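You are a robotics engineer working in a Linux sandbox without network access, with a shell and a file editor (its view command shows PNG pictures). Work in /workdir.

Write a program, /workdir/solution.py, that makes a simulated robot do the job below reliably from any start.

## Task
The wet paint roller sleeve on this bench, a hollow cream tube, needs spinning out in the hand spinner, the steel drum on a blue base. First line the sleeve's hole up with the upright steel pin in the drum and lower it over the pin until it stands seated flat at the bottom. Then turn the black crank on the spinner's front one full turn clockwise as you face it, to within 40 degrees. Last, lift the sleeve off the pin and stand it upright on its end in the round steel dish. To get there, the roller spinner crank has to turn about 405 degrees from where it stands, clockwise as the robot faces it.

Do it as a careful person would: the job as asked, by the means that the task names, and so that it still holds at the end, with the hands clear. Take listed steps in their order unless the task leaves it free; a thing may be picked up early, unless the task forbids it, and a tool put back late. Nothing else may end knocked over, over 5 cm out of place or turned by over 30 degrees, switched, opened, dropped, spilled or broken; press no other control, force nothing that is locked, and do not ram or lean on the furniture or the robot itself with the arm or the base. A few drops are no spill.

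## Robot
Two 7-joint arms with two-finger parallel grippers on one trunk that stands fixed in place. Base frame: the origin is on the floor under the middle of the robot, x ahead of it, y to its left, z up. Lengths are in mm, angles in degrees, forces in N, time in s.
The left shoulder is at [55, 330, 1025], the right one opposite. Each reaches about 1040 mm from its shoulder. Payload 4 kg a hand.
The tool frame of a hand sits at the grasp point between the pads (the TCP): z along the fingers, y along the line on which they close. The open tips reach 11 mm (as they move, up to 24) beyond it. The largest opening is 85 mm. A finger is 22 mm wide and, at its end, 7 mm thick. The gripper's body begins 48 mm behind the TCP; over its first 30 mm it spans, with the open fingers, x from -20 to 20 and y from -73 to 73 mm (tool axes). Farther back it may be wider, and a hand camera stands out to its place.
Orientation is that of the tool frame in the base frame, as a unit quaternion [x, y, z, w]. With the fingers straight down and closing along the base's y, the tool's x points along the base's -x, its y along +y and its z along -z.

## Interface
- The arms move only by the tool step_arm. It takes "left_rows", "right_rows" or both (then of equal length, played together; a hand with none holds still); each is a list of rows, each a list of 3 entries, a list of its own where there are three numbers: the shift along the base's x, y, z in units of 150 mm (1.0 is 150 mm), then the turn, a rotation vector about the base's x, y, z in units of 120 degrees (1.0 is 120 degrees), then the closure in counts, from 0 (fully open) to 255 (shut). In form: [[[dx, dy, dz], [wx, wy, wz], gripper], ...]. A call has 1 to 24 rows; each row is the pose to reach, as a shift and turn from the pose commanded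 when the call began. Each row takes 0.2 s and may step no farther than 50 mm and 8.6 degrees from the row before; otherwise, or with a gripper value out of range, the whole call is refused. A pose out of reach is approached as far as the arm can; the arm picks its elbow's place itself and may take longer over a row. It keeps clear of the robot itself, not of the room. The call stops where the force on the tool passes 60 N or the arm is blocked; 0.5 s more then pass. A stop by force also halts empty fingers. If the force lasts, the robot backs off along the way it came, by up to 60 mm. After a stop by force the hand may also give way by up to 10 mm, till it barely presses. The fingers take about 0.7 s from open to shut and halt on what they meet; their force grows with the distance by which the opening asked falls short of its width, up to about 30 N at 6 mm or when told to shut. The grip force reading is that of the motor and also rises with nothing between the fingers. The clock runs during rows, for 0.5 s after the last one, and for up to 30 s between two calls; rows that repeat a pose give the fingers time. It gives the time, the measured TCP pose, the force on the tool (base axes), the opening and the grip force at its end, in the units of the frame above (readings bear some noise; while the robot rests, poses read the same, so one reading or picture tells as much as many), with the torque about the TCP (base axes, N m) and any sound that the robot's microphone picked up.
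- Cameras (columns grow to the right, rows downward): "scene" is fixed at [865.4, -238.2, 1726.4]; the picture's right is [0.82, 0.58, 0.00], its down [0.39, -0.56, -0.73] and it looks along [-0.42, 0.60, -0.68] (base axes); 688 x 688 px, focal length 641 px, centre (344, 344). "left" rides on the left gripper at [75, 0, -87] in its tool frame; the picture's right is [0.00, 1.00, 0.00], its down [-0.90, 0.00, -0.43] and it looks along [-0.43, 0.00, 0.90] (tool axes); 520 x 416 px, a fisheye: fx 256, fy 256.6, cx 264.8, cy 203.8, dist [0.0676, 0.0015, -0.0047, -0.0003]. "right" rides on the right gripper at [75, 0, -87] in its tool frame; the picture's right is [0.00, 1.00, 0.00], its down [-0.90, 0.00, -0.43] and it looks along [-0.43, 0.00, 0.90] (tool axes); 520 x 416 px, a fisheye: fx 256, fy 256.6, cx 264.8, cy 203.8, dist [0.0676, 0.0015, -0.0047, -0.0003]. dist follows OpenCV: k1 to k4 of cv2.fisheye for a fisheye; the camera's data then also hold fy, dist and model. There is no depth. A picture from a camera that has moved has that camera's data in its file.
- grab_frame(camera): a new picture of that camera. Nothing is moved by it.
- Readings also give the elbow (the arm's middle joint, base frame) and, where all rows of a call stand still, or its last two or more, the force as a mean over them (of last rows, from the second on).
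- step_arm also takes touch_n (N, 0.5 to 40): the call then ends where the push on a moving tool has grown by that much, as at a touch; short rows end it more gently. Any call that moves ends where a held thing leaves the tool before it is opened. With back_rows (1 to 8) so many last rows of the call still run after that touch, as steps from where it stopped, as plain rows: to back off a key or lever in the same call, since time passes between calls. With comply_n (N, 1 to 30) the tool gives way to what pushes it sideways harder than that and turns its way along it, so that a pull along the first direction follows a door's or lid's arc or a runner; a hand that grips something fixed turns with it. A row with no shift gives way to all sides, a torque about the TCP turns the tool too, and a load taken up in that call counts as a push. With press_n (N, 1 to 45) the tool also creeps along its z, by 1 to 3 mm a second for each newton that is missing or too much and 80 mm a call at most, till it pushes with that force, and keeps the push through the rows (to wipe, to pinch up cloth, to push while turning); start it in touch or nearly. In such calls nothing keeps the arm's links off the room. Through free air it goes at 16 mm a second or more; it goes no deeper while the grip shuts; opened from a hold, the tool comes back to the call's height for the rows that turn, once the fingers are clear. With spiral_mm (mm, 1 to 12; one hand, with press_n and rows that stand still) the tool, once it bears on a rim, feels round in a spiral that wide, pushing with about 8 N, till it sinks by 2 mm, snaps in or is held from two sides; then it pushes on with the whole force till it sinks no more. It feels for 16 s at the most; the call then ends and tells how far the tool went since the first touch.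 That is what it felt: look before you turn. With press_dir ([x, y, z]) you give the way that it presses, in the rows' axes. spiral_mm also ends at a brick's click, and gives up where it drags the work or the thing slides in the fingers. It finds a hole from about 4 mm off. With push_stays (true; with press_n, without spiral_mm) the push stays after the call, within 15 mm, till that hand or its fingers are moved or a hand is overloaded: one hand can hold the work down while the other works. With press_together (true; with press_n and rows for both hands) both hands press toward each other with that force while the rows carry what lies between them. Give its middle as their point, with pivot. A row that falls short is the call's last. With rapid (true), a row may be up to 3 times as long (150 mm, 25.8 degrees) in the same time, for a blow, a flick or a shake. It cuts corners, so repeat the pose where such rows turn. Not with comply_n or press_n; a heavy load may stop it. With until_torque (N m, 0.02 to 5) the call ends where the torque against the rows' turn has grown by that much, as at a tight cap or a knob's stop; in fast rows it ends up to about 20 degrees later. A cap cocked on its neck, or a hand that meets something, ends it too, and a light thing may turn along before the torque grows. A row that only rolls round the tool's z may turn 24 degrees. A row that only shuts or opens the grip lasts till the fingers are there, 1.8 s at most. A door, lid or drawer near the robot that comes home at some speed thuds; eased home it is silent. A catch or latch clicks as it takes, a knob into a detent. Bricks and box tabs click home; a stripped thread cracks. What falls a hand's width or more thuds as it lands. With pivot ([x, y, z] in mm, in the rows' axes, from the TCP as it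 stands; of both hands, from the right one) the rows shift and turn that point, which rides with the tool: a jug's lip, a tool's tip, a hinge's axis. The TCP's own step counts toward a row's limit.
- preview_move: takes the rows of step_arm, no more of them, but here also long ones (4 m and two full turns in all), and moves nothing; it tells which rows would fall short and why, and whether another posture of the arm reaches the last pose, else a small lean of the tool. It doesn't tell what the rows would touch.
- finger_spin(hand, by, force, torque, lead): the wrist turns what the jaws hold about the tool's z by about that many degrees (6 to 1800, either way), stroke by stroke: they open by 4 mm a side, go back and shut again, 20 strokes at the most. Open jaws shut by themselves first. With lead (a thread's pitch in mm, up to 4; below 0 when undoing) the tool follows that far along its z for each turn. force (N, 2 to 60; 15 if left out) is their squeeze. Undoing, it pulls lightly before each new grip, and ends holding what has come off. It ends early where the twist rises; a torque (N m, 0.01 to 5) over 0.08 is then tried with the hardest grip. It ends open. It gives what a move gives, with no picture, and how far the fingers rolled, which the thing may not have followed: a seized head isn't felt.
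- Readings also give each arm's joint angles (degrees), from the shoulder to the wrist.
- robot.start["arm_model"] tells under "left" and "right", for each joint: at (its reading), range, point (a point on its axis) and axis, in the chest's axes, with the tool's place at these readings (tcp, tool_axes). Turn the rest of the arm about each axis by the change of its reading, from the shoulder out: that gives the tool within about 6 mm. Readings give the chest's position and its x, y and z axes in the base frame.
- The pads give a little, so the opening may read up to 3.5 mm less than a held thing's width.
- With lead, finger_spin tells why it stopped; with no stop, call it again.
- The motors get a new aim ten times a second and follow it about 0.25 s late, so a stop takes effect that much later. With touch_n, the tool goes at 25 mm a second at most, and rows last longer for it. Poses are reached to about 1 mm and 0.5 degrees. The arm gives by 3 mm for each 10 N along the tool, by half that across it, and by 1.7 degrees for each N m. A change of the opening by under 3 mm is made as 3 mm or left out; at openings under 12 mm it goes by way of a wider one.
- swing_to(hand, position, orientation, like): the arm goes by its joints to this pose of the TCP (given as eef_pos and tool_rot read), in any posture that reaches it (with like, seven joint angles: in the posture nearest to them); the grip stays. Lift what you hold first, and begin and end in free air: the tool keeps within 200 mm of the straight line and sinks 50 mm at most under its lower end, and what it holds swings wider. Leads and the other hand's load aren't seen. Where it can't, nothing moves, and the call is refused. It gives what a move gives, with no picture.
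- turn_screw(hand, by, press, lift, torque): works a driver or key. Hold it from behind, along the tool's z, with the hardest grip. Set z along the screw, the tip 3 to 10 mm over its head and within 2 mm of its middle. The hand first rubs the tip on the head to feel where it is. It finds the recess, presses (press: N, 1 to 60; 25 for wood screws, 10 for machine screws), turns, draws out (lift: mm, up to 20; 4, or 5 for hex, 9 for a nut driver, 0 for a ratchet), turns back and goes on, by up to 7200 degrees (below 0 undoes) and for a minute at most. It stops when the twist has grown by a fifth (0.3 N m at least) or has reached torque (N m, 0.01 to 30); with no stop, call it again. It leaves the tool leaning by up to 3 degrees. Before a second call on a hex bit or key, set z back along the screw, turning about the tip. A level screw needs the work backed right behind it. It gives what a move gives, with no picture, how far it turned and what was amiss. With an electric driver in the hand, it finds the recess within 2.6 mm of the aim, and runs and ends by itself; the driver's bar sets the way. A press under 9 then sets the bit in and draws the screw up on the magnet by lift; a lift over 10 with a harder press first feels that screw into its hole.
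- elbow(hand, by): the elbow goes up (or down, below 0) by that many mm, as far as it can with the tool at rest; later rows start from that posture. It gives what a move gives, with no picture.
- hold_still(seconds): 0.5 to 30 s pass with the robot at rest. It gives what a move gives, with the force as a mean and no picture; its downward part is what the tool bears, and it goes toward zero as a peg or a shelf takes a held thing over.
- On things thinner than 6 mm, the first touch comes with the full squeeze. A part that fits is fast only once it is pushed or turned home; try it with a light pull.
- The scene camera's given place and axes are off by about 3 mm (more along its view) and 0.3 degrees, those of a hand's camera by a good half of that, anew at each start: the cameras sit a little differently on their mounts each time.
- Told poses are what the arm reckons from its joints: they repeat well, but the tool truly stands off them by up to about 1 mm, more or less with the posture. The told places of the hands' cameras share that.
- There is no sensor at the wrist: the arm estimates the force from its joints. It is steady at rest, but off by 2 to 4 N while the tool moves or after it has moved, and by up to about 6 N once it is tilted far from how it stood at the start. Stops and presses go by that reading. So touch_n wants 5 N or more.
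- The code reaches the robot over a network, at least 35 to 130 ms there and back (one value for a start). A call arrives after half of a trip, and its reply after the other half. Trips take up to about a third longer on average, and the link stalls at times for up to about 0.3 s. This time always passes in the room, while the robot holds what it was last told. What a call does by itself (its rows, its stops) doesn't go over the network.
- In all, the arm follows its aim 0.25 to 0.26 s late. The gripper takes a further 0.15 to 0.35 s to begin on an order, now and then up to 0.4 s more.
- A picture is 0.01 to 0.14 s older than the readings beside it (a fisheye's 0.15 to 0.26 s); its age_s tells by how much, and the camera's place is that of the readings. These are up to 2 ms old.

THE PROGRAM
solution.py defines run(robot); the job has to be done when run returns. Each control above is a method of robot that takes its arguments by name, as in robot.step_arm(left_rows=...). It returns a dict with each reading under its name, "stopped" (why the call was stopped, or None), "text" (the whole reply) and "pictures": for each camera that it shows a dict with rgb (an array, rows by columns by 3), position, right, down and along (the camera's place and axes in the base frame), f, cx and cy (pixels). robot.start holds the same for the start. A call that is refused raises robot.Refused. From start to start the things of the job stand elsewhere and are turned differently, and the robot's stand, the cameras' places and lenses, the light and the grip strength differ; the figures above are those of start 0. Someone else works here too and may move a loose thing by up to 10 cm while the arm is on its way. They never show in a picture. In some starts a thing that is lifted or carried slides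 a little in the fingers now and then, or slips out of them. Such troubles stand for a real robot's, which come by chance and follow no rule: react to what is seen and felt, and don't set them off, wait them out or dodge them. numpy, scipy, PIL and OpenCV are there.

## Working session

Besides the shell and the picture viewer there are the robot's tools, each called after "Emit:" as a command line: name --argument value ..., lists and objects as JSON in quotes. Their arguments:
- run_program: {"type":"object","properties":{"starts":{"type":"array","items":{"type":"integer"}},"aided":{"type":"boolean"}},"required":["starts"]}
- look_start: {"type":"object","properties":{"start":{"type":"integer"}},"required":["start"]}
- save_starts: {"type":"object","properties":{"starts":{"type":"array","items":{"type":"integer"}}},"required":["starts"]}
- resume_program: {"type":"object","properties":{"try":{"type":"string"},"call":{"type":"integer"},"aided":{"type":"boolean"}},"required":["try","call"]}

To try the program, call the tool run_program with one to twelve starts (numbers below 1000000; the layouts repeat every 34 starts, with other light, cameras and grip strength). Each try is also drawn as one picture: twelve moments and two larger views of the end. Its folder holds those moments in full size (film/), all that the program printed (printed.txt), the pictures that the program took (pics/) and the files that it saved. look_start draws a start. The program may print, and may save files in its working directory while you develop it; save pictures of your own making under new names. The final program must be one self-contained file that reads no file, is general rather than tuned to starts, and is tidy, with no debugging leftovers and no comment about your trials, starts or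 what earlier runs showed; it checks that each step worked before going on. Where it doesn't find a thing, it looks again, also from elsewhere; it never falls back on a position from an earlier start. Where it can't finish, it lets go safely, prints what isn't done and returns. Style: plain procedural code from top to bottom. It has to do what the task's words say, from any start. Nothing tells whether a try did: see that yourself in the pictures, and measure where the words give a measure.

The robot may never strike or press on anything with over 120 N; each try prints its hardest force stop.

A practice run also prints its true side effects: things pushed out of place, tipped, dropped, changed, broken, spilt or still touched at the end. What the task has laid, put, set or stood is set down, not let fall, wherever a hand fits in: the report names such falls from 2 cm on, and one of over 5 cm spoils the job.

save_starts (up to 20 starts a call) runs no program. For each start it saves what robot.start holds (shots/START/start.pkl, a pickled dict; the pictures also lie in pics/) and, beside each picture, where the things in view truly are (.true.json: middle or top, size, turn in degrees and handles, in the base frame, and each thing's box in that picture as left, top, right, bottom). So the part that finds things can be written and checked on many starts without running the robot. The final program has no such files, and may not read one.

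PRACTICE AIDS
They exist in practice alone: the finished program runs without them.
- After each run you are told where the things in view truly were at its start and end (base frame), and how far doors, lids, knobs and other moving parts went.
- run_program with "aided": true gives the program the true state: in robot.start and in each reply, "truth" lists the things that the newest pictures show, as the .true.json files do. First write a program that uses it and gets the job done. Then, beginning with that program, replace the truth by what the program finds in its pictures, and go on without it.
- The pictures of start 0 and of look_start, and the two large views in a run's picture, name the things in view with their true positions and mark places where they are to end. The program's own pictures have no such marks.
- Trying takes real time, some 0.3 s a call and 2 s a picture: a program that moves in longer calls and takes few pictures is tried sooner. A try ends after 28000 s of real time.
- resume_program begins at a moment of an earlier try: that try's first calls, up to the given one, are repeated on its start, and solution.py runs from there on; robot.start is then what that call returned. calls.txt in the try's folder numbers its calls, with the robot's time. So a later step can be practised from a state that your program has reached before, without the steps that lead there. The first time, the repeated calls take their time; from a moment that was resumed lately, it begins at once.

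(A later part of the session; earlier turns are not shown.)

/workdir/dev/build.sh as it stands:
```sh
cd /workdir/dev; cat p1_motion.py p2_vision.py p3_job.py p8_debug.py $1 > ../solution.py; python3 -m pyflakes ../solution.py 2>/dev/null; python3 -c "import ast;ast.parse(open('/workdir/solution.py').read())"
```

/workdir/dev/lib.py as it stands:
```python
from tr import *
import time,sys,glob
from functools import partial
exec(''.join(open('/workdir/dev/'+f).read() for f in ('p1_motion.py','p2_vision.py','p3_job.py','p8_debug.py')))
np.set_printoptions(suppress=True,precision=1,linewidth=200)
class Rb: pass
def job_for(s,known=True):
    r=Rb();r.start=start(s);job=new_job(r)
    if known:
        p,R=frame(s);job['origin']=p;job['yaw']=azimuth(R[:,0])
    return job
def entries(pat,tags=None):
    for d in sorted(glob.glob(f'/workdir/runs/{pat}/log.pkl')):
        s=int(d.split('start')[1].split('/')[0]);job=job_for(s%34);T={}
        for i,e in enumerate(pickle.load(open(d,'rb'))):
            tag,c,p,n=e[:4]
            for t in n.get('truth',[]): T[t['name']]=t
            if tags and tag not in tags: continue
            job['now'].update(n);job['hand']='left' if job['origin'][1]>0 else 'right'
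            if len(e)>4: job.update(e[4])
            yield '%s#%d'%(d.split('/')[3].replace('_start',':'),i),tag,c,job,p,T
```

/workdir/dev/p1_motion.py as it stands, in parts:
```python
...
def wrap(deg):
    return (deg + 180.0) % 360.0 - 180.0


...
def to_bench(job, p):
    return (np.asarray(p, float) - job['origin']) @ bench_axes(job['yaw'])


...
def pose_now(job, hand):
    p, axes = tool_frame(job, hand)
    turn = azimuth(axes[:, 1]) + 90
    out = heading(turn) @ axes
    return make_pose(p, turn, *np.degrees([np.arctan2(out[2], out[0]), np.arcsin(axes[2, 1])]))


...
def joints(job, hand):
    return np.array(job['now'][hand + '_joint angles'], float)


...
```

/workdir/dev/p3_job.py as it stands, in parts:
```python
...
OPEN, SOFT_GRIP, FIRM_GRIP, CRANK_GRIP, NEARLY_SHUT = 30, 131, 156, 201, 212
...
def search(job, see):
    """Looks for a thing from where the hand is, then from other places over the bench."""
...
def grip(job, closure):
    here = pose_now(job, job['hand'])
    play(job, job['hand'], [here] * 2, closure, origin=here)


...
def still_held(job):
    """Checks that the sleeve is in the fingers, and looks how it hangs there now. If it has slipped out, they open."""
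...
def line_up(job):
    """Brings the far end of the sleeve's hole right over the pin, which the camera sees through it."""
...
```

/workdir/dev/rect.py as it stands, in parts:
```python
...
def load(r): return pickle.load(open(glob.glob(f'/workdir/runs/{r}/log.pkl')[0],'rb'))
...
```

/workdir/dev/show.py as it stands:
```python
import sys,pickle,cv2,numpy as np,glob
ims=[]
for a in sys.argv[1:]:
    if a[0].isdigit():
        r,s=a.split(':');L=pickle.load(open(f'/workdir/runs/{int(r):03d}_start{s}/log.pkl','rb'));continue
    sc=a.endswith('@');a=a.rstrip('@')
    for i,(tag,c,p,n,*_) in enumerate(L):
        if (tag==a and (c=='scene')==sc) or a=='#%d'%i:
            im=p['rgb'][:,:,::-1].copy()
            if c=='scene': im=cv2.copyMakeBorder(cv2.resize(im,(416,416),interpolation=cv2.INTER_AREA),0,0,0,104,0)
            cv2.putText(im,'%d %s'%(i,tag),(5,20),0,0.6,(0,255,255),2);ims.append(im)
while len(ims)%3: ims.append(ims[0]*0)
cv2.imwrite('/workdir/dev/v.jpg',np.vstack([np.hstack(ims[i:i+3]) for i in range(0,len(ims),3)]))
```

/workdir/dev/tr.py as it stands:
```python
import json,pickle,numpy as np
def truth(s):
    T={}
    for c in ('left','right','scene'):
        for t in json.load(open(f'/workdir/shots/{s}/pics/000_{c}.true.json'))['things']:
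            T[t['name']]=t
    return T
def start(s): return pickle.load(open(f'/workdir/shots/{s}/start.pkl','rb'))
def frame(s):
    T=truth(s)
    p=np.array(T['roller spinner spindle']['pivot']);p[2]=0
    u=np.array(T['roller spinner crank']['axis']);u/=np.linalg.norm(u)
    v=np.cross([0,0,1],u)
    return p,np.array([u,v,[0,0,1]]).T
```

```bash
cd /workdir/runs; for s in 35 37 40; do echo == $s; grep -E "MOVED|top |sleeve|dish|lowered" 028_start$s/out.txt | cut -c1-130 | head -14; done; for s in 43 47 50; do echo == $s; grep -v -E " (brush|cranking|pin|lineup) |stop row.*force on the tool ch" 028_start$s/out.txt | cut -c1-125 | head -$([ $s = 43 ] && echo 120 || echo 32); done
```

```text
== 35
19 dish [-189.5 332.1] 0.59 | true [-1.3 3.0]
19 MOVED dish [-48.8 -81.5 0.0]
19 sleeve [43.5 260.8 971.0] 0.00 (0.06 0.74 0.70) | true [44.8 260.4 970.0] 0
19 MOVED sleeve [-4.0 -24.7 0.0]
29 top [44.1 255.2 1038.5] 0.18 | true [-4.2 -3.2 -21.5]
30 sleeve [43.8 260.9 971.8] 0.00 (0.11 0.74 0.71) | true [44.8 260.4 970.0] 0
38 top [43.5 261.4 1058.5] 0.65 | true [-0.2 1.5 -1.5]
43 top [43.6 260.9 1059.0] 0.56 | true [-0.5 1.2 -1.0]
64 stop row 15 (right hand): the force on the tool change w 46.4 10.3
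64 lowered 1012.5 F [-4.0 -0.3 -0.6] | true [0.9 -1.4 1105.0] 0
65 stop row 3 (right hand): the force on the tool changed w 48.0 12.7
65 lowered 999.0 F [-3.5 -2.4 5.6] | true [0.2 -2.2 1092.0] 0
70 top [-0.8 -0.4 1182.3] 0.60 | true [0.5 1.9 0.3]
107 dish [-187.7 332.8] 0.55 | true [0.6 3.6]
== 37
20 dish [-188.8 241.5] 0.69 | true [0.4 0.5]
20 MOVED dish [3.6 -49.9 0.0]
20 sleeve [85.8 253.5 968.0] 0.00 (0.05 0.76 0.72) | true [85.2 251.6 970.0] 0
20 MOVED sleeve [7.6 -23.8 0.0]
30 top [85.8 251.4 1038.8] 0.29 | true [0.3 -0.6 -21.2]
31 sleeve [85.8 252.2 970.0] 0.00 (0.09 0.70 0.67) | true [85.2 251.6 970.0] 0
38 top [85.2 252.4 1059.5] 0.66 | true [0.6 0.5 -0.5]
44 top [85.1 252.3 1060.2] 0.61 | true [0.4 0.5 0.2]
66 stop row 14 (right hand): the force on the tool change w 43.5 6.6
66 lowered 1022.8 F [0.0 -2.0 -1.0] | true [0.2 -1.0 1114.0] 0
68 stop row 4 (right hand): the force on the tool changed w 44.0 8.4
68 lowered 1000.7 F [-0.2 -2.2 -1.4] | true [-0.5 -1.7 1092.0] 0
72 top [-1.2 -1.4 1182.3] 0.63 | true [-0.2 0.7 0.3]
113 dish [-187.9 242.7] 0.63 | true [1.2 1.6]
== 40
19 dish [-188.8 247.7] 0.67 | true [2.2 -1.6]
19 MOVED dish [-15.9 8.4 0.0]
19 sleeve [187.6 132.5 969.0] 0.00 (0.08 0.72 0.69) | true [187.4 133.1 970.0] 0
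19 MOVED sleeve [95.0 2.6 0.0]
31 top [260.5 194.4 1066.2] 0.09 | true [94.9 -9.1 6.2]
32 sleeve [186.6 132.9 969.0] 0.00 (0.03 0.53 0.53 0.22 0.32 0.14 0.44 0.24 0.19) | true [187.4 133.1 970.0] 0
56 top [187.1 132.3 1059.5] 0.66 | true [-0.8 -0.4 -0.5]
60 top [186.0 132.5 1059.9] 0.61 | true [-1.4 0.5 -0.1]
87 stop row 14 (right hand): the force on the tool change w 43.2 7.9
87 lowered 1025.2 F [-0.9 -0.2 -2.1] | true [0.2 0.3 1116.0] 1
89 stop row 4 (right hand): the force on the tool changed w 44.4 13.4
89 lowered 1000.5 F [0.8 -1.3 0.5] | true [0.2 0.3 1092.0] 1
93 top [0.1 1.7 1182.8] 0.67 | true [-0.1 -0.9 0.8]
134 dish [-190.0 248.6] 0.56 | true [1.0 -0.7]
== 43
0 spinner 0.58 0.27 | true [-1.2 5.0] 0.30
5 swing ((3.1 80 1) -20.0 41.0)
20 survey [-1.4 0.2 0.8] [2.0 -4.7 0.0] 0.59 | true [0.7 0.3] -0.45
20 dish [-219.6 181.3] 0.65 | true [1.5 -0.6]
20 MOVED dish [29.9 63.3 0.0]
20 sleeve [-94.1 258.0 969.4] 0.00 (0.07 0.73 0.70) | true [-94.7 256.9 970.0] 0
20 MOVED sleeve [-34.2 -7.4 0.0]
20 swing ((1.1 45 1) 75.0 41.0)
28 top [-147.2 228.6 1059.3] 0.14 | true [-52.7 -27.9 -0.7]
29 sleeve [-94.2 257.9 970.0] 0.00 (0.08 0.74 0.70) | true [-94.7 256.9 970.0] 0
29 swing ((1.3 44 1) 105.0 41.0)
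36 top [-94.4 257.4 1059.1] 0.65 | true [0.3 0.5 -0.9]
41 top [-94.5 257.7 1059.6] 0.56 | true [0.3 0.8 -0.4]
48 stop row 5 (right hand): the held thing left the tool; w 41.6 0.00
52 LOST | true [-94.7 255.9 970.0] 0
55 sleeve [-93.9 256.7 970.2] 0.00 (0.08 0.72 0.70) | true [-94.7 255.9 970.0] 0
55 swing ((1.7 42 1) 105.0 41.0)
60 top [-94.0 257.1 1059.4] 0.65 | true [0.7 1.1 -0.6]
65 top [-94.5 256.9 1059.7] 0.56 | true [0.3 0.9 -0.3]
75 held [0.5 -0.6 0.0] 0.65 [-0.3 -1.1 2.0 0.8] 0.77 w 43.7 5.8
75 carry ((1.3 28 79) 45.0 41.4)
77 stop row 7 (right hand): the held thing left the tool; w 41.2 0.00
81 LOST | true [-75.8 262.1 974.0] 20
84 sleeve [-75.8 262.6 973.9] 19.8 (0.08 0.26 0.54 0.35 0.54 0.18 0.23 0.54 0.24) | true [-75.8 262.1 974.0] 20
84 swing ((1.5 36 1) 78.5 40.2)
109 refit 0.57 [-0.3 0.5 -0.8 0.0 -0.1 -0.6] 50.0 0.00
120 carry ((0.70 31 132) 15.0 60.3)
125 flanks [-1.0 -0.4 -5.7] 0.64
129 lowered 882.2 F [-0.8 1.1 -2.5] | true [94.5 225.4 970.0] 0
133 sleeve [95.2 226.6 971.0] 0.00 (0.08 0.70 0.66) | true [94.5 226.4 970.0] 0
133 swing ((4.3 35 1) 30.0 41.0)
140 top [95.2 226.5 1058.5] 0.66 | true [0.6 0.1 -1.5]
145 top [95.0 226.7 1059.8] 0.58 | true [0.5 0.3 -0.2]
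154 held [1.3 -0.1 -1.8] 0.67 [0.2 0.0 -1.8 0.8] 0.77 w 44.4 8.6
154 carry ((5.2 10 80) -30.0 41.7)
157 stop row 6 (right hand): the held thing left the tool; w 41.2 0.10
161 LOST | true [56.9 178.1 970.0] 0
164 sleeve [57.5 178.0 970.7] 0.00 (0.11 0.74 0.70) | true [56.9 178.1 970.0] 0
164 swing ((4.5 37 1) -15.0 41.0)
170 top [57.8 178.1 1059.6] 0.65 | true [0.9 -0.1 -0.4]
176 top [57.6 178.4 1059.6] 0.58 | true [0.7 0.3 -0.4]
184 held [0.8 0.8 -1.3] 0.67 [0.6 0.2 2.4 0.8] 0.77 w 44.4 7.9
184 carry ((2.3 21 110) -30.0 41.0)
187 stop row 6 (right hand): the held thing left the tool; w 41.6 0.00
190 LOST | true [-83.4 217.0 907.0] 90
193 sleeve [-83.2 217.8 906.7] 88.6 (0.09 0.19 0.22 0.43 0.35 0.18 0.43 0.28 0.15) | true [-83.4 217.0 907.0] 90
193 swing ((1.0 63 1) 15.0 41.0)
211 sleeve [-82.2 216.5 908.2] 89.5 (0.08 0.21 0.21 0.55 0.35 0.18 0.55 0.24 0.12) | true [-83.4 217.0 907.0] 90
211 swing ((14.7 18 1) -52.6 -0.46)
244 refit 0.57 [-1.0 1.3 -1.8 -1.0 1.3 -2.1] 70.0 0.00
255 carry ((35.3 2 28) 15.0 90.1)
266 flanks [3.2 -0.0 -0.6] 0.53
269 lowered 881.8 F [-1.6 -0.4 -4.4] | true [19.5 225.8 970.0] 180
274 sleeve [19.6 225.8 970.2] 0.00 (0.07 0.63 0.60) | true [19.5 224.8 970.0] 180
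274 swing ((3.5 41 2) 45.0 41.0)
285 top [19.4 225.6 1058.9] 0.64 | true [-0.1 0.8 -1.1]
290 top [19.6 225.7 1059.6] 0.61 | true [0.1 0.9 -0.4]
300 held [1.5 0.4 -1.4] 0.69 [-0.3 -0.2 1.8 0.8] 0.77 w 44.4 8.5
300 carry ((2.7 28 0) 45.0 41.8)
305 held [-0.2 -0.1 0.4] 0.61 [-0.1 0.3 2.4 0.8] 0.74 w 44.4 8.4
312 lowered 1005.7 F [-0.5 1.1 -6.7] | true [-0.7 -0.3 1097.0] 180
313 SHORT [-0.4 0.2 9.8] 0.01 [12.0 24.2 34.5 73.2 126.1 -71.1 -106.1]
313 lowered 1000.2 F [-0.6 1.2 5.0] | true [-1.7 -0.3 1092.0] 180
318 top [-0.7 -0.2 1182.7] 0.61 | true [-0.1 0.1 0.7]
318 swing ((14.5 27 2) 0.00 20.0)
335 crank [-42.9] 0.60 | true -44.8
360 crank [353.1] 0.58 | true 349.9
362 dish [-219.7 181.7] 0.62 | true [1.4 -0.2]
362 MOVED dish [29.9 63.3 0.0]
362 swing ((1.4 45 2) 0.00 41.0)
368 top [0.6 0.4 1182.1] 0.66 | true [1.2 0.7 0.1]
374 top [0.6 0.5 1181.9] 0.56 | true [1.3 0.8 -0.1]
383 held [1.3 0.4 -3.3] 0.66 [-2.0 -0.6 -0.8 0.8] 0.75 w 43.9 9.5
386 dish [-218.5 180.8] 0.42 | true [2.6 -1.1]
386 MOVED dish [29.9 63.3 0.0]
386 carry ((1.6 22 4) 30.0 42.3)
393 held [0.9 -0.1 -1.0] 0.63 [0.8 0.2 2.0 0.7] 0.74 w 40.0 18.2
394 dish [-218.2 183.2] 0.48 | true [3.0 1.3]
394 carry ((0.20 46 0) 30.0 42.3)
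397 held [-1.5 -0.2 -1.6] 0.59 [-0.3 -0.5 -1.2 0.7] 0.76 w 40.0 17.3
399 dish [-219.1 184.1] 0.46 | true [2.1 2.1]
403 lowered 891.0 F [-1.3 1.6 -1.2] | true [-218.1 182.9 984.0] 180
404 held [0.6 0.0 1.0] 0.62 [-1.6 0.1 -3.6 0.7] 0.71 w 40.0 17.8
408 top [-219.1 182.2 1075.1] 0.65 | true [0.0 1.3 1.1]
410 dish [-220.6 182.3] 0.56 | true [0.5 0.4]
Done.
== 47
0 spinner 0.56 0.47 | true [-4.4 5.2] -0.44
6 swing ((2.7 94 1) 10.0 41.0)
21 survey [-3.1 -1.4 0.9] [4.4 -4.1 0.0] 0.45 | true [0.3 0.9] -0.46
21 dish [-182.7 261.7] 0.67 | true [0.7 0.3]
21 MOVED dish [-27.4 -21.7 0.0]
21 sleeve [43.6 289.1 970.3] 0.00 (0.06 0.62 0.59) | true [44.1 288.7 970.0] 0
21 MOVED sleeve [-36.8 -33.8 0.0]
21 swing ((3.6 37 2) 30.0 41.0)
33 top [38.8 264.5 1078.3] 0.09 | true [-20.9 -13.2 18.3]
34 sleeve [43.5 289.0 971.0] 0.00 (0.05 0.66 0.62) | true [44.1 288.7 970.0] 0
34 swing ((8.1 22 2) 90.0 48.0)
45 top [43.9 287.9 1061.8] 0.56 | true [-0.6 -0.4 1.8]
50 top [43.2 287.5 1061.3] 0.59 | true [-1.5 -0.2 1.3]
59 held [2.1 1.1 -1.6] 0.57 [1.3 -0.6 -8.2 0.8] 0.69 w 44.0 8.5
59 carry ((2.9 27 72) 90.0 48.4)
65 held [-2.2 -0.0 0.4] 0.59 [-0.1 0.2 -20.6 0.9] 0.61 w 44.0 7.2
67 held [0.2 -0.3 0.0] 0.59 [0.6 0.1 -21.2 0.9] 0.60 w 44.0 7.5
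74 lowered 1008.8 F [-0.7 0.0 -7.6] | true [0.5 -0.9 1099.0] 0
75 SHORT [0.5 1.6 12.4] 0.01 [-55.6 27.7 1.4 68.2 -48.2 94.3 102.4]
75 lowered 1002.5 F [-1.3 -0.5 11.0] | true [-0.3 1.2 1093.0] 1
78 SHORT [-0.3 -1.4 -9.1] 0.01 [-55.8 28.2 0.9 53.6 -49.2 103.6 91.4]
79 top [-0.9 -1.7 1183.2] 0.67 | true [-0.6 0.4 1.2]
79 swing ((13.7 38 2) -180.0 -15.0)
92 crank [-42.7] 0.48 | true -45.7
118 crank [342.0] 0.48 | true 349.5
120 dish [-182.8 261.7] 0.59 | true [0.6 0.4]
120 MOVED dish [-27.4 -21.7 0.0]
120 swing ((6.4 28 1) 15.0 41.0)
131 top [-0.1 -0.0 1184.7] 0.62 | true [0.2 0.0 2.7]
136 top [-0.7 -0.4 1184.0] 0.58 | true [-0.5 0.1 2.0]
146 held [-0.6 1.5 -1.4] 0.61 [2.2 -0.7 -1.8 0.8] 0.75 w 43.2 6.1
149 dish [-182.8 261.5] 0.45 | true [0.6 0.2]
== 50
0 spinner 0.46 0.29 | true [1.9 5.0] 0.48
6 swing ((4.1 31 1) -50.0 41.0)
22 survey [-0.3 0.6 0.0] [-1.6 -5.4 0.0] 0.51 | true [0.2 -0.4] -0.35
22 dish [-176.4 212.2] 0.56 | true [0.5 -0.9]
22 MOVED dish [-20.6 -66.9 0.0]
22 sleeve [144.4 288.8 968.7] 0.00 (0.06 0.50 0.46 0.17 0.14 0.21 0.35 0.46 0.25) | true [143.6 288.1 970.0] 0
22 MOVED sleeve [68.1 -16.0 0.0]
22 swing ((1.3 45 1) 30.0 41.0)
49 top [141.7 236.8 1030.6] 0.13 | true [51.3 -2.3 -29.4]
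50 sleeve [143.2 287.6 969.0] 0.00 (0.08 0.68 0.64) | true [143.6 288.1 970.0] 0
50 swing ((7.6 23 2) 90.0 48.0)
59 top [143.4 287.4 1058.3] 0.57 | true [0.7 -0.2 -1.7]
64 top [143.5 287.3 1059.6] 0.60 | true [0.8 -0.1 -0.4]
73 held [1.6 0.4 -1.6] 0.65 [0.3 0.3 -4.8 0.8] 0.72 w 43.9 9.2
73 carry ((3.3 20 86) -15.0 48.1)
76 stop row 10 (left hand): the held thing left the tool; w 41.2 0.00
79 LOST | true [117.8 265.9 970.0] 0
82 sleeve [117.4 265.2 969.0] 0.00 (0.08 0.67 0.64) | true [117.8 265.9 970.0] 0
82 swing ((3.5 30 1) 75.0 41.0)
88 top [117.1 265.5 1059.1] 0.65 | true [0.4 -0.7 -0.9]
93 top [117.3 265.3 1059.8] 0.58 | true [0.7 -0.5 -0.2]
102 held [0.8 -0.7 -0.8] 0.67 [0.3 0.6 -1.2 0.8] 0.75 w 43.6 8.8
102 carry ((1.0 28 80) 15.0 41.0)
108 held [0.5 -0.2 -0.7] 0.66 [-1.2 -1.9 3.8 0.8] 0.75 w 43.6 7.9
111 held [-0.1 -0.3 0.3] 0.66 [-0.3 -0.1 5.6 0.8] 0.75 w 43.6 8.0
117 lowered 1037.7 F [0.2 0.5 -0.8] | true [0.4 0.2 1129.0] 0
120 lowered 1000.0 F [0.6 -0.5 2.4] | true [-0.6 0.2 1092.0] 0
124 top [-1.5 -0.7 1182.9] 0.67 | true [-0.1 -1.0 0.9]
124 swing ((11.0 45 2) 0.00 41.0)
137 crank [-41.3] 0.59 | true -43.2
162 crank [355.3] 0.57 | true 351.4
164 dish [-176.4 212.5] 0.56 | true [0.5 -0.6]
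```

```bash
cd /workdir/runs; python3 - <<'E'
import glob,re,collections
tot=collections.Counter()
for f in sorted(glob.glob('0*/out.txt')):
    L=open(f).read().splitlines()
    if any('DROP' in l for l in L): continue
    ev=[];w=None
    for i,l in enumerate(L):
        m=re.search(r' held .* w ([\d.]+) ([\d.]+)$',l)
        if m and 'stop' not in l: w=float(m[2])
        if ' refit' in l: w=19
        if ' top ' in l: w=0
        if ' dish ' in l and w: w=18
        if ' carry ' in l:
            tot['firm' if w and w>13 else 'soft']+=1
        if 'LOST' in l:
            ev.append((l.split()[0],w,re.sub(r'\(.*','',L[i-1])[:22]));tot['lost firm' if w and w>13 else 'lost soft']+=1
    if ev: print(f[:-8],ev)
print(tot)
E
grep -A12 "^149" 028_start47/out.txt | cut -c1-130
```

```text
011_start11 [('36', 0.0, '36 held [-7.1 -0.8 -40'), ('54', 0.1, '54 held [-5.3 -1.4 -40')]
011_start17 [('46', 0.0, '46 held [-2.4 0.4 -5.3')]
011_start7 [('45', 0.1, '45 held [2.0 -5.9 -6.7')]
020_start32 [('50', 8.4, '46 stop row 7 ')]
020_start33 [('55', 8.2, '51 stop row 8 '), ('86', 9.5, '82 stop row 10 ')]
024_start33 [('128', 0, '125 stop row 8 ')]
028_start43 [('52', 0, '48 stop row 5 '), ('81', 5.8, '77 stop row 7 '), ('161', 8.6, '157 stop row 6 '), ('190', 7.9, '187 stop row 6 ')]
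028_start47 [('158', 18, '154 stop row 17 ')]
028_start50 [('79', 9.2, '76 stop row 10 ')]
Counter({'soft': 47, 'firm': 47, 'lost soft': 13, 'lost firm': 1})
149 dish [-182.8 261.5] 0.45 | true [0.6 0.2]
149 MOVED dish [-27.4 -21.7 0.0]
149 carry ((1.1 25 6) 60.0 40.5)
154 stop row 17 (right hand): the held thing left the tool w 28.8 0.10
158 LOST | true [-187.4 230.3 984.0] 0
160 brush [200.0 70.0 880.0 255.0 220.0 960.0]
160 sleeve [-187.6 229.5 984.5] 0.00 (0.05 0.73 0.70) | true [-187.4 230.3 984.0] 0
163 dish [-182.5 262.1] 0.49 | true [0.9 0.8]
163 swing ((3.0 32 1) 60.0 41.0)
167 top [-187.2 229.5 1075.1] 0.64 | true [-0.4 -0.7 1.1]
172 top [-187.7 228.9 1076.0] 0.61 | true [-1.2 -0.7 2.0]
181 held [0.6 0.8 -3.5] 0.61 [4.0 0.9 0.0 0.8] 0.76 w 43.2 6.1
184 dish [-182.8 261.4] 0.56 | true [0.5 -0.0]
184 carry ((0.10 73 36) 60.0 40.2)
187 held [-0.1 -0.1 -2.5] 0.62 [-0.1 -0.7 -3.2 0.7] 0.76 w 38.0 15.8
```

```bash
cd /workdir/dev; cat > p9_firm.py <<'E'

_close, _slide = close_on_top, slide_onto_pin
def close_on_top(job, top):
    r = _close(job, top)
    if r: grip(job, FIRM_GRIP)
    return r
def slide_onto_pin(job):
    if line_up(job) is None: return False
    grip(job, SOFT_GRIP)
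    return still_held(job) and _slide(job)
def turn_crank(job): return False
E
sh build.sh p9_firm.py
```

```text
(no output)
```

Emit:
run_program --starts '[43,50,33]' --aided true

```text
start 43: the program ran to its end; ended at 402 s after 322 calls; force stops 0; side effects: roller sleeve was dropped, not set down; wet roller sleeve was let fall 14 cm into its place; picture: runs/029_start43/film.png
truly, at the start (base frame, mm): wet roller sleeve middle [586.0, -2.0, 970.0], turned 65.0 degrees; roller spinner spindle floor top [678.0, -260.0, 1002.0], turned -90.0 degrees; roller spinner crank middle [526.0, -284.0, 999.0], turned to -45.0 degrees (shut 0.0, open 360.0); steel parts dish middle [459.0, -76.0, 901.0], turned 91.0 degrees; paint shaker timer dial middle [553.0, 125.0, 1160.0], turned to 0.0 degrees (shut 0.0, open 240.0); paint shaker stop button middle [563.0, 100.0, 1070.0], slid to -0.0 (shut 0.0, open 4.0); paint shaker start button middle [563.0, 150.0, 1070.0], slid to -0.0 (shut 0.0, open 4.0); barn red paint can middle [468.0, 220.0, 941.0], turned -90.0 degrees; paint shaker door middle [561.0, 332.0, 1131.0], turned to 0.0 degrees (shut 0.0, open 110.0); roller spinner spindle middle [678.0, -260.0, 1039.0], turned to -180.0 degrees (shut 0.0, open 360.0)
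truly, at the end (base frame, mm): wet roller sleeve middle [678.0, -260.0, 1092.0], turned -38.0 degrees; roller spinner crank middle [526.0, -286.0, 997.0], turned to -40.2 degrees (shut 0.0, open 360.0); steel parts dish middle [459.0, -76.0, 901.0], turned 91.0 degrees; roller spinner spindle middle [678.0, -260.0, 1039.0], turned to -160.7 degrees (shut 0.0, open 360.0); paint shaker door middle [561.0, 332.0, 1131.0], turned to 0.0 degrees (shut 0.0, open 110.0); barn red paint can middle [468.0, 220.0, 941.0], turned -90.0 degrees; sky blue paint can middle [468.0, 350.0, 941.0], turned -90.0 degrees; paint shaker stop button middle [563.0, 100.0, 1070.0], slid to -0.0 (shut 0.0, open 4.0); scrubbing brush middle [894.0, -117.0, 922.0], turned -90.0 degrees
truly, parts that move: roller spinner crank turns from 0 (shut) to 360 (open) degrees: -45 at the start, -45 to -39.8 on the way, -40.2 at the end; paint shaker timer dial turns from 0 (shut) to 240 (open) degrees: 0 at the start, 0 to 0 on the way, 0 at the end; paint shaker stop button slides from 0 (shut) to 4 (open) mm: -0 at the start, -0 to -0 on the way, -0 at the end; paint shaker start button slides from 0 (shut) to 4 (open) mm: -0 at the start, -0 to -0 on the way, -0 at the end; paint shaker door turns from 0 (shut) to 110 (open) degrees: 0 at the start, 0 to 0 on the way, 0 at the end; roller spinner spindle turns from 0 (shut) to 360 (open) degrees: -180 at the start, -180 to -159.2 on the way, -160.7 at the end; paint shaker cradle slides from -12 (shut) to 12 (open) mm: -0 at the start, -0 to -0 on the way, -0 at the end; paint shaker handle turns from 0 (shut) to 1440 (open) degrees: 0 at the start, 0 to 0 on the way, 0 at the end
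Not done: turning the crank, standing the sleeve in the dish. lost 8

start 50: the program ran to its end; ended at 273 s after 163 calls; force stops 0; side effects: roller sleeve was dropped, not set down; wet roller sleeve was let fall 15 cm into its place; picture: runs/029_start50/film.png
truly, at the start (base frame, mm): wet roller sleeve middle [123.0, 873.0, 970.0], turned -180.0 degrees; roller spinner spindle floor top [410.0, 728.0, 1002.0], turned 0.0 degrees; roller spinner crank middle [434.0, 576.0, 999.0], turned to -45.0 degrees (shut 0.0, open 360.0); steel parts dish middle [196.0, 552.0, 901.0], turned 140.0 degrees; paint shaker timer dial middle [25.0, 603.0, 1160.0], turned to 0.0 degrees (shut 0.0, open 240.0); paint shaker stop button middle [50.0, 613.0, 1070.0], slid to -0.0 (shut 0.0, open 4.0); roller spinner spindle middle [410.0, 728.0, 1039.0], turned to -180.0 degrees (shut 0.0, open 360.0); paint shaker start button middle [0.0, 613.0, 1070.0], slid to -0.0 (shut 0.0, open 4.0); paint shaker plug middle [140.0, 1101.0, 1140.0], turned 0.0 degrees; paint shaker cord middle [86.0, 1059.0, 948.0]; scrubbing brush middle [267.0, 1051.0, 922.0], turned 0.0 degrees
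truly, at the end (base frame, mm): wet roller sleeve middle [410.0, 729.0, 1092.0], turned 53.0 degrees; roller spinner crank middle [433.0, 576.0, 999.0], turned to -45.7 degrees (shut 0.0, open 360.0); steel parts dish middle [196.0, 552.0, 901.0], turned 140.0 degrees; roller spinner spindle middle [410.0, 728.0, 1039.0], turned to -182.8 degrees (shut 0.0, open 360.0); paint shaker timer dial middle [25.0, 603.0, 1160.0], turned to 0.0 degrees (shut 0.0, open 240.0); paint shaker stop button middle [50.0, 613.0, 1070.0], slid to -0.0 (shut 0.0, open 4.0)
truly, parts that move: roller spinner crank turns from 0 (shut) to 360 (open) degrees: -45 at the start, -45.8 to -44.7 on the way, -45.7 at the end; paint shaker timer dial turns from 0 (shut) to 240 (open) degrees: 0 at the start, 0 to 0 on the way, 0 at the end; paint shaker stop button slides from 0 (shut) to 4 (open) mm: -0 at the start, -0 to -0 on the way, -0 at the end; roller spinner spindle turns from 0 (shut) to 360 (open) degrees: -180 at the start, -183.2 to -179 on the way, -182.8 at the end; paint shaker start button slides from 0 (shut) to 4 (open) mm: -0 at the start, -0 to -0 on the way, -0 at the end; paint shaker cradle slides from -12 (shut) to 12 (open) mm: -0 at the start, -0 to -0 on the way, -0 at the end; paint shaker clamp plate slides from 0 (shut) to 50 (open) mm: 0 at the start, 0 to 0 on the way, 0 at the end; paint shaker handle turns from 0 (shut) to 1440 (open) degrees: 0 at the start, 0 to 0 on the way, 0 at the end
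Not done: turning the crank, standing the sleeve in the dish. lost 4

start 33: the program ran to its end; ended at 1471 s after 1056 calls; force stops 0; side effects: roller sleeve was dropped, not set down; wet roller sleeve was let fall 14 cm into its place; picture: runs/029_start33/film.png
truly, at the start (base frame, mm): wet roller sleeve middle [674.0, -98.0, 970.0], turned -134.0 degrees; roller spinner spindle floor top [678.0, -260.0, 1002.0], turned -90.0 degrees; roller spinner crank middle [526.0, -284.0, 999.0], turned to -45.0 degrees (shut 0.0, open 360.0); steel parts dish middle [516.0, -7.0, 901.0], turned 169.0 degrees; paint shaker timer dial middle [553.0, 125.0, 1160.0], turned to 0.0 degrees (shut 0.0, open 240.0); paint shaker stop button middle [563.0, 100.0, 1070.0], slid to -0.0 (shut 0.0, open 4.0); paint shaker start button middle [563.0, 150.0, 1070.0], slid to -0.0 (shut 0.0, open 4.0); barn red paint can middle [468.0, 220.0, 941.0], turned -90.0 degrees; paint shaker door middle [561.0, 332.0, 1131.0], turned to 0.0 degrees (shut 0.0, open 110.0); roller spinner spindle middle [678.0, -260.0, 1039.0], turned to -180.0 degrees (shut 0.0, open 360.0); paint shaker clamp plate middle [738.0, 335.0, 1177.0], slid to 0.0 (shut 0.0, open 50.0); sky blue paint can middle [468.0, 350.0, 941.0], turned -90.0 degrees; paint shaker cradle middle [738.0, 335.0, 1084.0], slid to -0.0 (shut -12.0, open 12.0)
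truly, at the end (base frame, mm): wet roller sleeve middle [677.0, -261.0, 1092.0], turned -167.0 degrees; roller spinner crank middle [526.0, -284.0, 999.0], turned to -45.4 degrees (shut 0.0, open 360.0); steel parts dish middle [516.0, -7.0, 901.0], turned 169.0 degrees; roller spinner spindle middle [678.0, -260.0, 1039.0], turned to -181.5 degrees (shut 0.0, open 360.0); paint shaker door middle [561.0, 332.0, 1131.0], turned to 0.0 degrees (shut 0.0, open 110.0); barn red paint can middle [468.0, 220.0, 941.0], turned -90.0 degrees; sky blue paint can middle [468.0, 350.0, 941.0], turned -90.0 degrees; paint shaker stop button middle [563.0, 100.0, 1070.0], slid to -0.0 (shut 0.0, open 4.0)
truly, parts that move: roller spinner crank turns from 0 (shut) to 360 (open) degrees: -45 at the start, -58.1 to -42.1 on the way, -45.4 at the end; paint shaker timer dial turns from 0 (shut) to 240 (open) degrees: 0 at the start, 0 to 0 on the way, 0 at the end; paint shaker stop button slides from 0 (shut) to 4 (open) mm: -0 at the start, -0 to -0 on the way, -0 at the end; paint shaker start button slides from 0 (shut) to 4 (open) mm: -0 at the start, -0 to -0 on the way, -0 at the end; paint shaker door turns from 0 (shut) to 110 (open) degrees: 0 at the start, 0 to 0 on the way, 0 at the end; roller spinner spindle turns from 0 (shut) to 360 (open) degrees: -180 at the start, -232.3 to -168.4 on the way, -181.5 at the end; paint shaker clamp plate slides from 0 (shut) to 50 (open) mm: 0 at the start, 0 to 0 on the way, 0 at the end; paint shaker cradle slides from -12 (shut) to 12 (open) mm: -0 at the start, -0 to -0 on the way, -0 at the end
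Not done: seating the sleeve on the pin, turning the crank, standing the sleeve in the dish. lost 2
```

```bash
cd /workdir/runs; for s in 43 50 33; do echo == $s; grep -E "held|LOST|lowered|carry|refit" 029_start$s/out.txt | cut -c1-110 | head -30; done
```

```text
== 43
42 held [1.2 -1.2 -1.9] 0.65 [0.6 -0.9 -0.6 0.7] 0.77 w 39.6 17.6
42 carry ((1.0 28 5) 30.0 41.3)
46 stop row 11 (right hand): the held thing left the tool w 32.9 0.20
50 LOST | true [-54.4 251.2 971.0] 32
75 refit 0.51 [-0.5 0.9 -1.5 -0.3 0.0 -1.1] 70.0 0.00
86 carry ((1.5 26 132) 0.00 75.3)
95 lowered 882.7 F [-0.7 1.2 -1.8] | true [92.8 224.4 970.0] 0
128 held [1.4 1.1 -1.9] 0.68 [-0.3 0.2 0.0 0.7] 0.77 w 40.0 18.0
128 carry ((13.0 26 73) 30.0 41.8)
130 stop row 5 (right hand): the held thing left the tool; w 33.1 0.10
134 LOST | true [83.0 203.3 970.0] 0
158 held [1.5 0.9 -1.1] 0.69 [-0.1 -0.5 1.8 0.7] 0.77 w 40.0 17.7
158 carry ((1.9 21 76) -30.0 41.7)
163 held [-0.8 0.0 -0.3] 0.63 [0.0 -0.1 0.6 0.7] 0.74 w 40.0 18.0
166 held [0.2 -0.1 -0.2] 0.63 [0.1 -0.1 -0.6 0.7] 0.74 w 40.0 17.6
168 held [-0.1 0.1 -0.3] 0.64 [-0.3 0.1 -1.2 0.7] 0.75 w 40.0 17.8
173 LOST | true [0.6 -1.4 1092.0] 0
199 held [1.3 0.5 -4.7] 0.58 [-3.6 0.0 -3.2 0.7] 0.74 w 39.1 17.8
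199 carry ((0.50 28 36) -15.0 42.7)
201 held [0.0 -0.2 0.0] 0.59 [0.1 0.0 1.8 0.7] 0.74 w 39.1 18.3
203 held [0.2 0.3 0.0] 0.59 [-0.2 0.4 1.2 0.7] 0.74 w 39.1 18.0
209 LOST | true [0.6 -0.4 1092.0] 0
234 held [0.7 0.2 -4.0] 0.62 [0.7 0.6 -1.4 0.7] 0.73 w 38.0 15.8
236 held [0.3 0.0 -0.7] 0.63 [-0.1 -0.1 0.6 0.7] 0.73 w 38.0 15.3
236 carry ((0.50 28 36) -15.0 41.2)
239 held [-0.3 0.1 0.6] 0.63 [0.1 -0.1 4.4 0.7] 0.73 w 38.0 15.9
244 LOST | true [-1.4 0.6 1092.0] 0
268 held [-0.8 0.0 -6.2] 0.60 [2.9 -0.6 -2.6 0.7] 0.75 w 38.0 16.2
270 held [0.0 0.2 -1.1] 0.62 [-0.1 0.0 1.2 0.7] 0.75 w 38.0 16.5
270 carry ((0.60 28 36) -15.0 39.8)
== 50
62 held [1.7 0.2 -2.1] 0.65 [0.2 0.4 -4.6 0.7] 0.72 w 39.6 20.2
62 carry ((3.3 20 86) -15.0 48.4)
66 stop row 16 (left hand): the held thing left the tool; w 30.0 0.10
70 LOST | true [212.3 250.6 907.0] 90
101 refit 0.73 [-0.8 -0.2 0.5 0.3 -0.1 0.5] 28.4 0.00
112 carry None
134 STOPPED swing stopped (left hand): the held thing left the tool; the commanded pose is now the measured on
144 LOST | true [103.5 224.1 970.0] 180
172 held [2.2 -0.8 -2.0] 0.68 [-0.5 0.7 0.6 0.7] 0.77 w 39.3 21.3
172 carry ((1.0 28 3) 0.00 41.8)
178 held [-0.4 -0.5 1.1] 0.67 [0.1 -0.4 7.4 0.7] 0.75 w 39.3 20.5
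183 LOST | true [0.5 0.6 1092.0] 180
209 held [2.2 -1.3 -3.8] 0.62 [-1.2 -0.1 1.2 0.7] 0.75 w 37.6 17.8
209 carry ((0.50 28 36) -15.0 42.3)
212 held [0.1 0.2 -0.5] 0.64 [0.1 0.7 6.2 0.7] 0.75 w 37.6 17.4
214 held [0.0 0.1 0.8] 0.64 [-0.1 -0.1 6.8 0.7] 0.75 w 37.6 17.4
219 LOST | true [-0.5 0.6 1092.0] 180
243 held [0.6 -1.4 -7.6] 0.57 [3.0 -0.9 -1.2 0.7] 0.75 w 37.3 18.3
245 held [0.0 -0.1 -1.4] 0.60 [0.2 -0.1 4.8 0.7] 0.75 w 37.3 18.5
245 carry ((0.60 28 36) -15.0 40.4)
248 held [-0.5 0.0 0.5] 0.62 [-0.9 -0.4 4.2 0.7] 0.75 w 37.3 18.5
252 held [-3.7 0.2 -34.7] 0.57 [4.0 -0.6 -38.2 0.8] 0.65 w 42.9 6.2
255 held [0.1 -0.1 1.7] 0.47 [-6.8 -0.5 -72.2 0.8] 0.61 w 42.9 6.5
257 held [0.0 0.2 -2.7] 0.62 [4.8 0.4 -8.2 0.8] 0.68 w 42.9 6.4
259 held [0.4 0.1 2.4] 0.50 [-5.5 0.7 -49.4 0.8] 0.58 w 42.9 6.5
266 lowered 1016.1 F [-0.5 0.7 -1.0] | true [1.5 0.6 1106.0] 180
268 lowered 1000.1 F [-0.7 -0.3 -4.9] | true [0.5 0.6 1094.0] 180
== 33
50 held [0.5 -0.1 -1.6] 0.63 [0.1 1.6 2.6 0.7] 0.78 w 38.4 21.5
50 carry ((1.8 26 80) 30.0 41.1)
55 held [0.8 0.3 0.6] 0.58 [1.2 0.3 0.6 0.7] 0.74 w 38.4 21.6
57 held [-0.4 0.2 0.9] 0.57 [-0.5 0.1 3.8 0.7] 0.75 w 38.4 22.2
62 LOST | true [-3.6 -1.5 1092.0] 0
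87 stop row 8 (right hand): the held thing left the tool; w 33.2 0.10
91 LOST | true [-1.6 -2.4 1092.0] 0
116 held [-5.4 0.5 -2.7] 0.31 [17.3 -0.6 43.0 0.8] 0.56 w 43.7 34.8
127 carry None
130 carry None
132 carry None
135 carry None
138 carry None
140 carry None
142 carry None
146 carry None
149 carry None
153 carry None
156 carry None
159 carry None
191 held [-6.0 0.4 -0.8] 0.27 [9.0 -3.0 33.6 0.9] 0.49 w 45.9 36.5
202 carry None
205 carry None
208 carry None
210 carry None
213 carry None
215 carry None
218 carry None
220 carry None
223 carry None
```

```bash
cd /workdir/dev; grep -v "carry None" ../runs/029_start33/out.txt | awk '$1>60' | cut -c1-140 | head -48; python3 - <<'E'
import pickle
L=pickle.load(open('/workdir/runs/029_start33/log.pkl','rb'))
print([(i,e[0],e[1][0],round(e[3]['t'])) for i,e in enumerate(L) if 88<e[3]['t']<195])
E
```

```text
62 LOST | true [-3.6 -1.5 1092.0] 0
66 brush [315.0 70.0 880.0 395.0 225.0 960.0]
66 sleeve [-1.7 -0.2 1091.6] 0.00 (0.75 0.29 0.13) | true [-3.6 -1.5 1092.0] 0
66 swing ((1.0 45 1) 30.0 41.0)
71 top [-2.4 -0.2 1180.6] 0.62 | true [1.2 1.2 -1.4]
77 top [-2.2 0.1 1180.9] 0.54 | true [1.4 1.5 -1.1]
87 stop row 8 (right hand): the held thing left the tool; w 33.2 0.10
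91 LOST | true [-1.6 -2.4 1092.0] 0
94 brush [315.0 70.0 880.0 395.0 230.0 960.0]
94 sleeve [-0.4 -1.5 1091.2] 0.00 (0.76 0.28 0.13) | true [-1.6 -2.4 1092.0] 0
94 swing ((1.0 45 1) 30.0 41.0)
100 top [-1.4 -0.7 1180.6] 0.62 | true [0.3 1.7 -1.4]
105 top [-0.8 -0.8 1180.8] 0.54 | true [0.8 1.6 -1.2]
115 stop row 8 (right hand): the arm was blocked; the comm w 43.7 27.7
116 held [-5.4 0.5 -2.7] 0.31 [17.3 -0.6 43.0 0.8] 0.56 w 43.7 34.8
116 flanks [18.7 -1.0 12.3] 0.63
119 stop row 8 (right hand): the arm was blocked; the comm w 45.0 38.9
120 flanks [8.0 -3.6 -9.3] 0.44
122 SHORT [0.9 1.2 -139.0] 0.08 [0.6 50.8 1.6 3.3 -15.1 115.9 23.6]
123 flanks [-34.3 0.2 -7.4] 0.37
124 SHORT [0.6 0.3 -135.8] 0.01 [0.4 50.8 1.4 3.2 -15.4 115.8 23.5]
125 flanks [-34.3 -0.0 -7.1] 0.39
126 SHORT [-0.2 0.2 -134.6] 0.00 [0.4 50.7 1.3 3.1 -15.5 115.8 23.4]
127 flanks [-34.2 0.0 -7.2] 0.37
127 swing None
129 SHORT [0.0 0.2 -48.9] 0.00 [0.3 51.2 1.2 1.6 -15.7 116.5 22.9]
130 flanks [-34.2 -0.1 -7.2] 0.36
130 swing None
131 SHORT [0.1 0.0 -48.7] 0.00 [0.2 51.1 1.1 1.5 -15.8 116.5 22.8]
132 flanks [-34.1 -0.5 -7.6] 0.35
132 swing None
134 SHORT [0.0 -0.2 -49.0] 0.00 [0.2 51.0 1.1 1.5 -15.9 116.4 22.7]
135 flanks [-34.0 0.4 -7.5] 0.36
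135 swing None
137 SHORT [0.2 0.0 -48.7] 0.00 [0.3 50.7 1.3 1.5 -15.8 116.3 22.6]
138 flanks [-36.3 -4.1 1.1] 0.41
138 swing None
139 SHORT [0.0 -0.1 -49.5] 0.00 [0.3 50.6 1.3 1.5 -15.8 116.2 22.5]
140 flanks [-36.6 -3.8 1.4] 0.41
140 swing None
141 SHORT [0.2 0.1 -48.9] 0.00 [0.3 50.5 1.3 1.5 -15.8 116.1 22.5]
142 flanks [-33.9 0.9 -7.8] 0.40
142 swing None
144 SHORT [0.3 -0.1 -47.5] 0.01 [0.4 50.2 1.4 1.5 -15.7 116.0 22.8]
146 flanks [-39.1 -3.9 6.9] 0.46
146 swing None
148 SHORT [-0.5 -0.1 -45.4] 0.01 [0.2 49.5 1.4 1.9 -15.8 115.6 22.6]
149 flanks [-35.8 -4.2 0.8] 0.46
[(14, 'still_held', 'r', 88), (15, 'still_held', 'r', 91), (16, 'search', 'r', 94), (17, 'search', 's', 94), (18, 'see_top', 'r', 100), (19, 'see_top', 'r', 105), (20, 'still_held', 'r', 116), (21, 'still_held', 'r', 120), (22, 'still_held', 'r', 123), (23, 'still_held', 'r', 125), (24, 'still_held', 'r', 127), (25, 'still_held', 'r', 130), (26, 'still_held', 'r', 132), (27, 'still_held', 'r', 135), (28, 'still_held', 'r', 138), (29, 'still_held', 'r', 140), (30, 'still_held', 'r', 142), (31, 'still_held', 'r', 146), (32, 'still_held', 'r', 149), (33, 'still_held', 'r', 153), (34, 'still_held', 'r', 156), (35, 'still_held', 'r', 159), (36, 'still_held', 'r', 162), (37, 'search', 'r', 167), (38, 'search', 's', 167), (39, 'see_top', 'r', 175), (40, 'see_top', 'r', 181), (41, 'still_held', 'r', 191), (42, 'still_held', 'r', 195)]
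```

```bash
cd /workdir/dev; python3 show.py 29:33 '#14' '#19' '#20' '#21' '#22' '#41'; python3 - <<'E'
from lib import *
for name,tag,c,job,p,T in entries('029_start33'):
    if 70<job['now']['t']<126 or 170<job['now']['t']<196: 
        h=job['hand'];S=T['wet roller sleeve']
        po=pose_now(job,h)
        print(name,tag,round(job['now']['t']),joints(job,h),to_bench(job,po[:3]),wrap(po[3]-job['yaw']).round(),po[4:],job['now'][h+'_wrist_force'],to_bench(job,S['centre']),S['tilt'])
print()
for pat in ('020*','028*','024*'):
  last=None
  for name,tag,c,job,p,T in entries(pat):
    h=job['hand']
    if tag=='still_held' and last=='see_top' and np.linalg.norm(to_bench(job,pose_now(job,h)[:3])[:2])<20: print(name,joints(job,h),wrap(pose_now(job,h)[3]-job['yaw']).round(), to_bench(job,pose_now(job,h)[:3]))
    last=tag
E
```

```text
029:33#12 see_top 71 [ -4.3  18.3  -0.8  62.3 -22.7  65.2  36.5] [  -1.4   -0.3 1241.7] 30.0 [41.   0.3] [2.0, -1.7, -2.0] [  -3.6   -1.5 1092. ] 0
029:33#13 see_top 77 [ -5.9  18.   -2.8  78.5 -26.3  50.7  43.4] [  -2.5   -0.6 1155.4] 30.0 [40.9 -0.4] [3.3, -0.5, -0.7] [  -3.6   -1.5 1092. ] 0
029:33#14 still_held 88 [ -4.2  21.   -0.7  46.7 -21.3  77.2  30.9] [  -2.5    0.  1303.4] 30.0 [40.9 -0.3] [2.6, -2.5, -1.6] [  -1.6   -2.4 1092. ] 0
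029:33#15 still_held 91 [ -4.2  21.   -0.7  46.7 -21.3  77.2  30.9] [  -2.5    0.  1303.4] 30.0 [40.9 -0.3] [2.5, -2.5, -1.6] [  -1.6   -2.4 1092. ] 0
029:33#16 search 94 [ -4.2  21.   -0.7  46.7 -21.3  77.2  30.9] [  -2.5    0.  1303.4] 30.0 [40.9 -0.3] [2.5, -2.5, -1.7] [  -1.6   -2.4 1092. ] 0
029:33#17 search 94 [ -4.2  21.   -0.7  46.7 -21.3  77.2  30.9] [  -2.5    0.  1303.4] 30.0 [40.9 -0.3] [2.5, -2.5, -1.7] [  -1.6   -2.4 1092. ] 0
029:33#18 see_top 100 [ -5.2  18.6  -1.7  62.1 -22.7  65.2  36.1] [  -0.2   -1.3 1241.2] 30.0 [41.  -0.3] [2.2, -1.7, -2.3] [  -1.6   -2.4 1092. ] 0
029:33#19 see_top 105 [ -6.7  18.   -3.8  78.8 -26.1  50.   43.7] [  -1.3   -1.1 1155.3] 30.0 [41.3  0.1] [2.7, -2.8, -1.0] [  -1.6   -2.4 1092. ] 0
029:33#20 still_held 116 [ -3.   26.4  -1.4  57.1 -17.6  72.7  33.4] [   5.1   -0.7 1169.1] 31.0 [29.8 -2.6] [-4.2, -0.9, -1.6] [   1.4   -2.4 1101. ] 2
029:33#21 still_held 120 [ -0.1  37.9   0.7  31.7 -14.4  95.9  28.3] [   8.6    0.3 1175.1] 32.0 [19.2 -4.5] [-3.4, -3.2, -6.7] [   1.4   -2.4 1103. ] 2
029:33#22 still_held 123 [  0.5  50.8   1.5   3.1 -15.3 116.   23.5] [   9.3    1.5 1177.5] 33.0 [14.4 -6. ] [-22.3, 1.2, -27.5] [   1.4   -1.4 1105. ] 2
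029:33#23 still_held 125 [  0.4  50.7   1.4   3.1 -15.4 115.8  23.4] [   9.9    1.9 1179.2] 33.0 [14.7 -6. ] [-20.9, 0.9, -25.3] [   1.4   -1.4 1107. ] 3
029:33#39 see_top 175 [ 4.1 15.6  1.8 65.9 -9.4 58.4 13.7] [   1.1    0.8 1242.4] 15.0 [40.9  0.2] [2.8, -4.0, -2.2] [  -0.6   -0.4 1092. ] 0
029:33#40 see_top 181 [  3.2  15.5   0.5  81.6 -11.1  43.   17.1] [   0.8    0.4 1157.5] 15.0 [40.9  0.2] [2.0, -1.1, -0.8] [  -0.6   -0.4 1092. ] 0
029:33#41 still_held 191 [ 4.7 24.6  1.7 60.3 -7.2 67.7 12.5] [   7.6    2.6 1162.2] 16.0 [28.1 -0.6] [-1.2, -1.0, -8.9] [   3.4   -0.4 1095. ] 3
029:33#42 still_held 195 [ 5.9 37.7  3.1 32.3 -5.5 94.6 10.2] [  11.4    2.4 1166.8] 16.0 [15.7 -0.6] [-1.2, -2.6, -5.8] [   3.4   -0.4 1098. ] 3

020:19#21 [ -4.7 -16.1  27.7  84.4  25.2  72.5 -25.7] -15.0 [   1.3    0.6 1302.8]
020:20#21 [-22.   25.1 -38.4  45.2   1.2  75.7  21.8] 30.0 [   1.6    0.5 1302.5]
020:22#20 [-109.7   -4.4  -80.6   73.6   31.3   86.   -58. ] -45.0 [   0.3   -1.1 1303. ]
020:23#20 [-16.1 -14.9  30.   83.4  16.7  69.4 -13. ] -15.0 [   0.3    0.4 1303.3]
020:24#20 [-22.7  24.8 -39.6  45.8   2.1  75.4  21. ] 30.0 [   0.7   -0.9 1302.8]
020:26#39 [ -8.6  23.4 -35.3  46.9  55.1  99.9 -66.6] 15.0 [   2.3   -1.4 1302.3]
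020:28#26 [-21.8  25.4 -38.3  44.5   1.5  76.2  21.7] 30.0 [   1.4   -0.1 1302.6]
020:29#20 [-15.4 -15.2  30.8  83.6  16.8  69.3 -12.7] -15.0 [  -0.4   -1.9 1302.8]
020:30#21 [-93.1  -5.6 -53.9  75.7  26.8  81.  -49.5] -45.0 [   1.7   -2.4 1303.3]
020:31#22 [  6.   24.6   3.   41.   28.4  85.6 -43.2] 0.0 [  -0.8    1.3 1302.8]
020:32#56 [ -80.7    4.4    4.2   68.4  138.3  -99.3 -105.3] 45.0 [  -0.1   -0.3 1302.7]
028:35#23 [ 37.7  -9.7  76.5  74.4 -23.3  83.3  53.1] 60.0 [   1.3    0.5 1302.8]
028:37#23 [ 40.2 -10.2  78.6  74.2 -22.9  83.3  52.8] 60.0 [   2.     0.5 1302.7]
028:40#26 [ 12.6 -11.7  45.7  80.   26.4  70.8 -25.3] -15.0 [  -0.9   -1.5 1302.2]
028:43#64 [  9.6  17.7  -0.2  51.6   7.1  70.2 -10.1] 0.0 [   0.5    0.7 1302.7]
028:47#24 [-10.5   1.2  20.4  72.4  -0.1  65.2   0. ] 15.0 [  -1.1   -0.2 1302.1]
028:50#31 [-24.5  22.6   5.1  44.1  37.8  99.1 -64.6] 15.0 [   1.7   -1.3 1302.7]
024:26#20 [ -8.5  23.3 -35.   47.   55.1 100.1 -66.6] 15.0 [   1.4    0.9 1302.5]
024:32#21 [-30.    2.7  -4.6  70.5  40.9  96.3 -70.8] -60.0 [  -1.2   -2.6 1303. ]
024:33#21 [-21.3  25.  -37.8  45.2   1.4  75.2  21.2] 30.0 [   1.8    0.  1302.8]
024:33#29 [-21.2  25.  -37.8  44.9   1.4  75.9  20.9] 30.0 [  -0.7    0.9 1302.5]
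```

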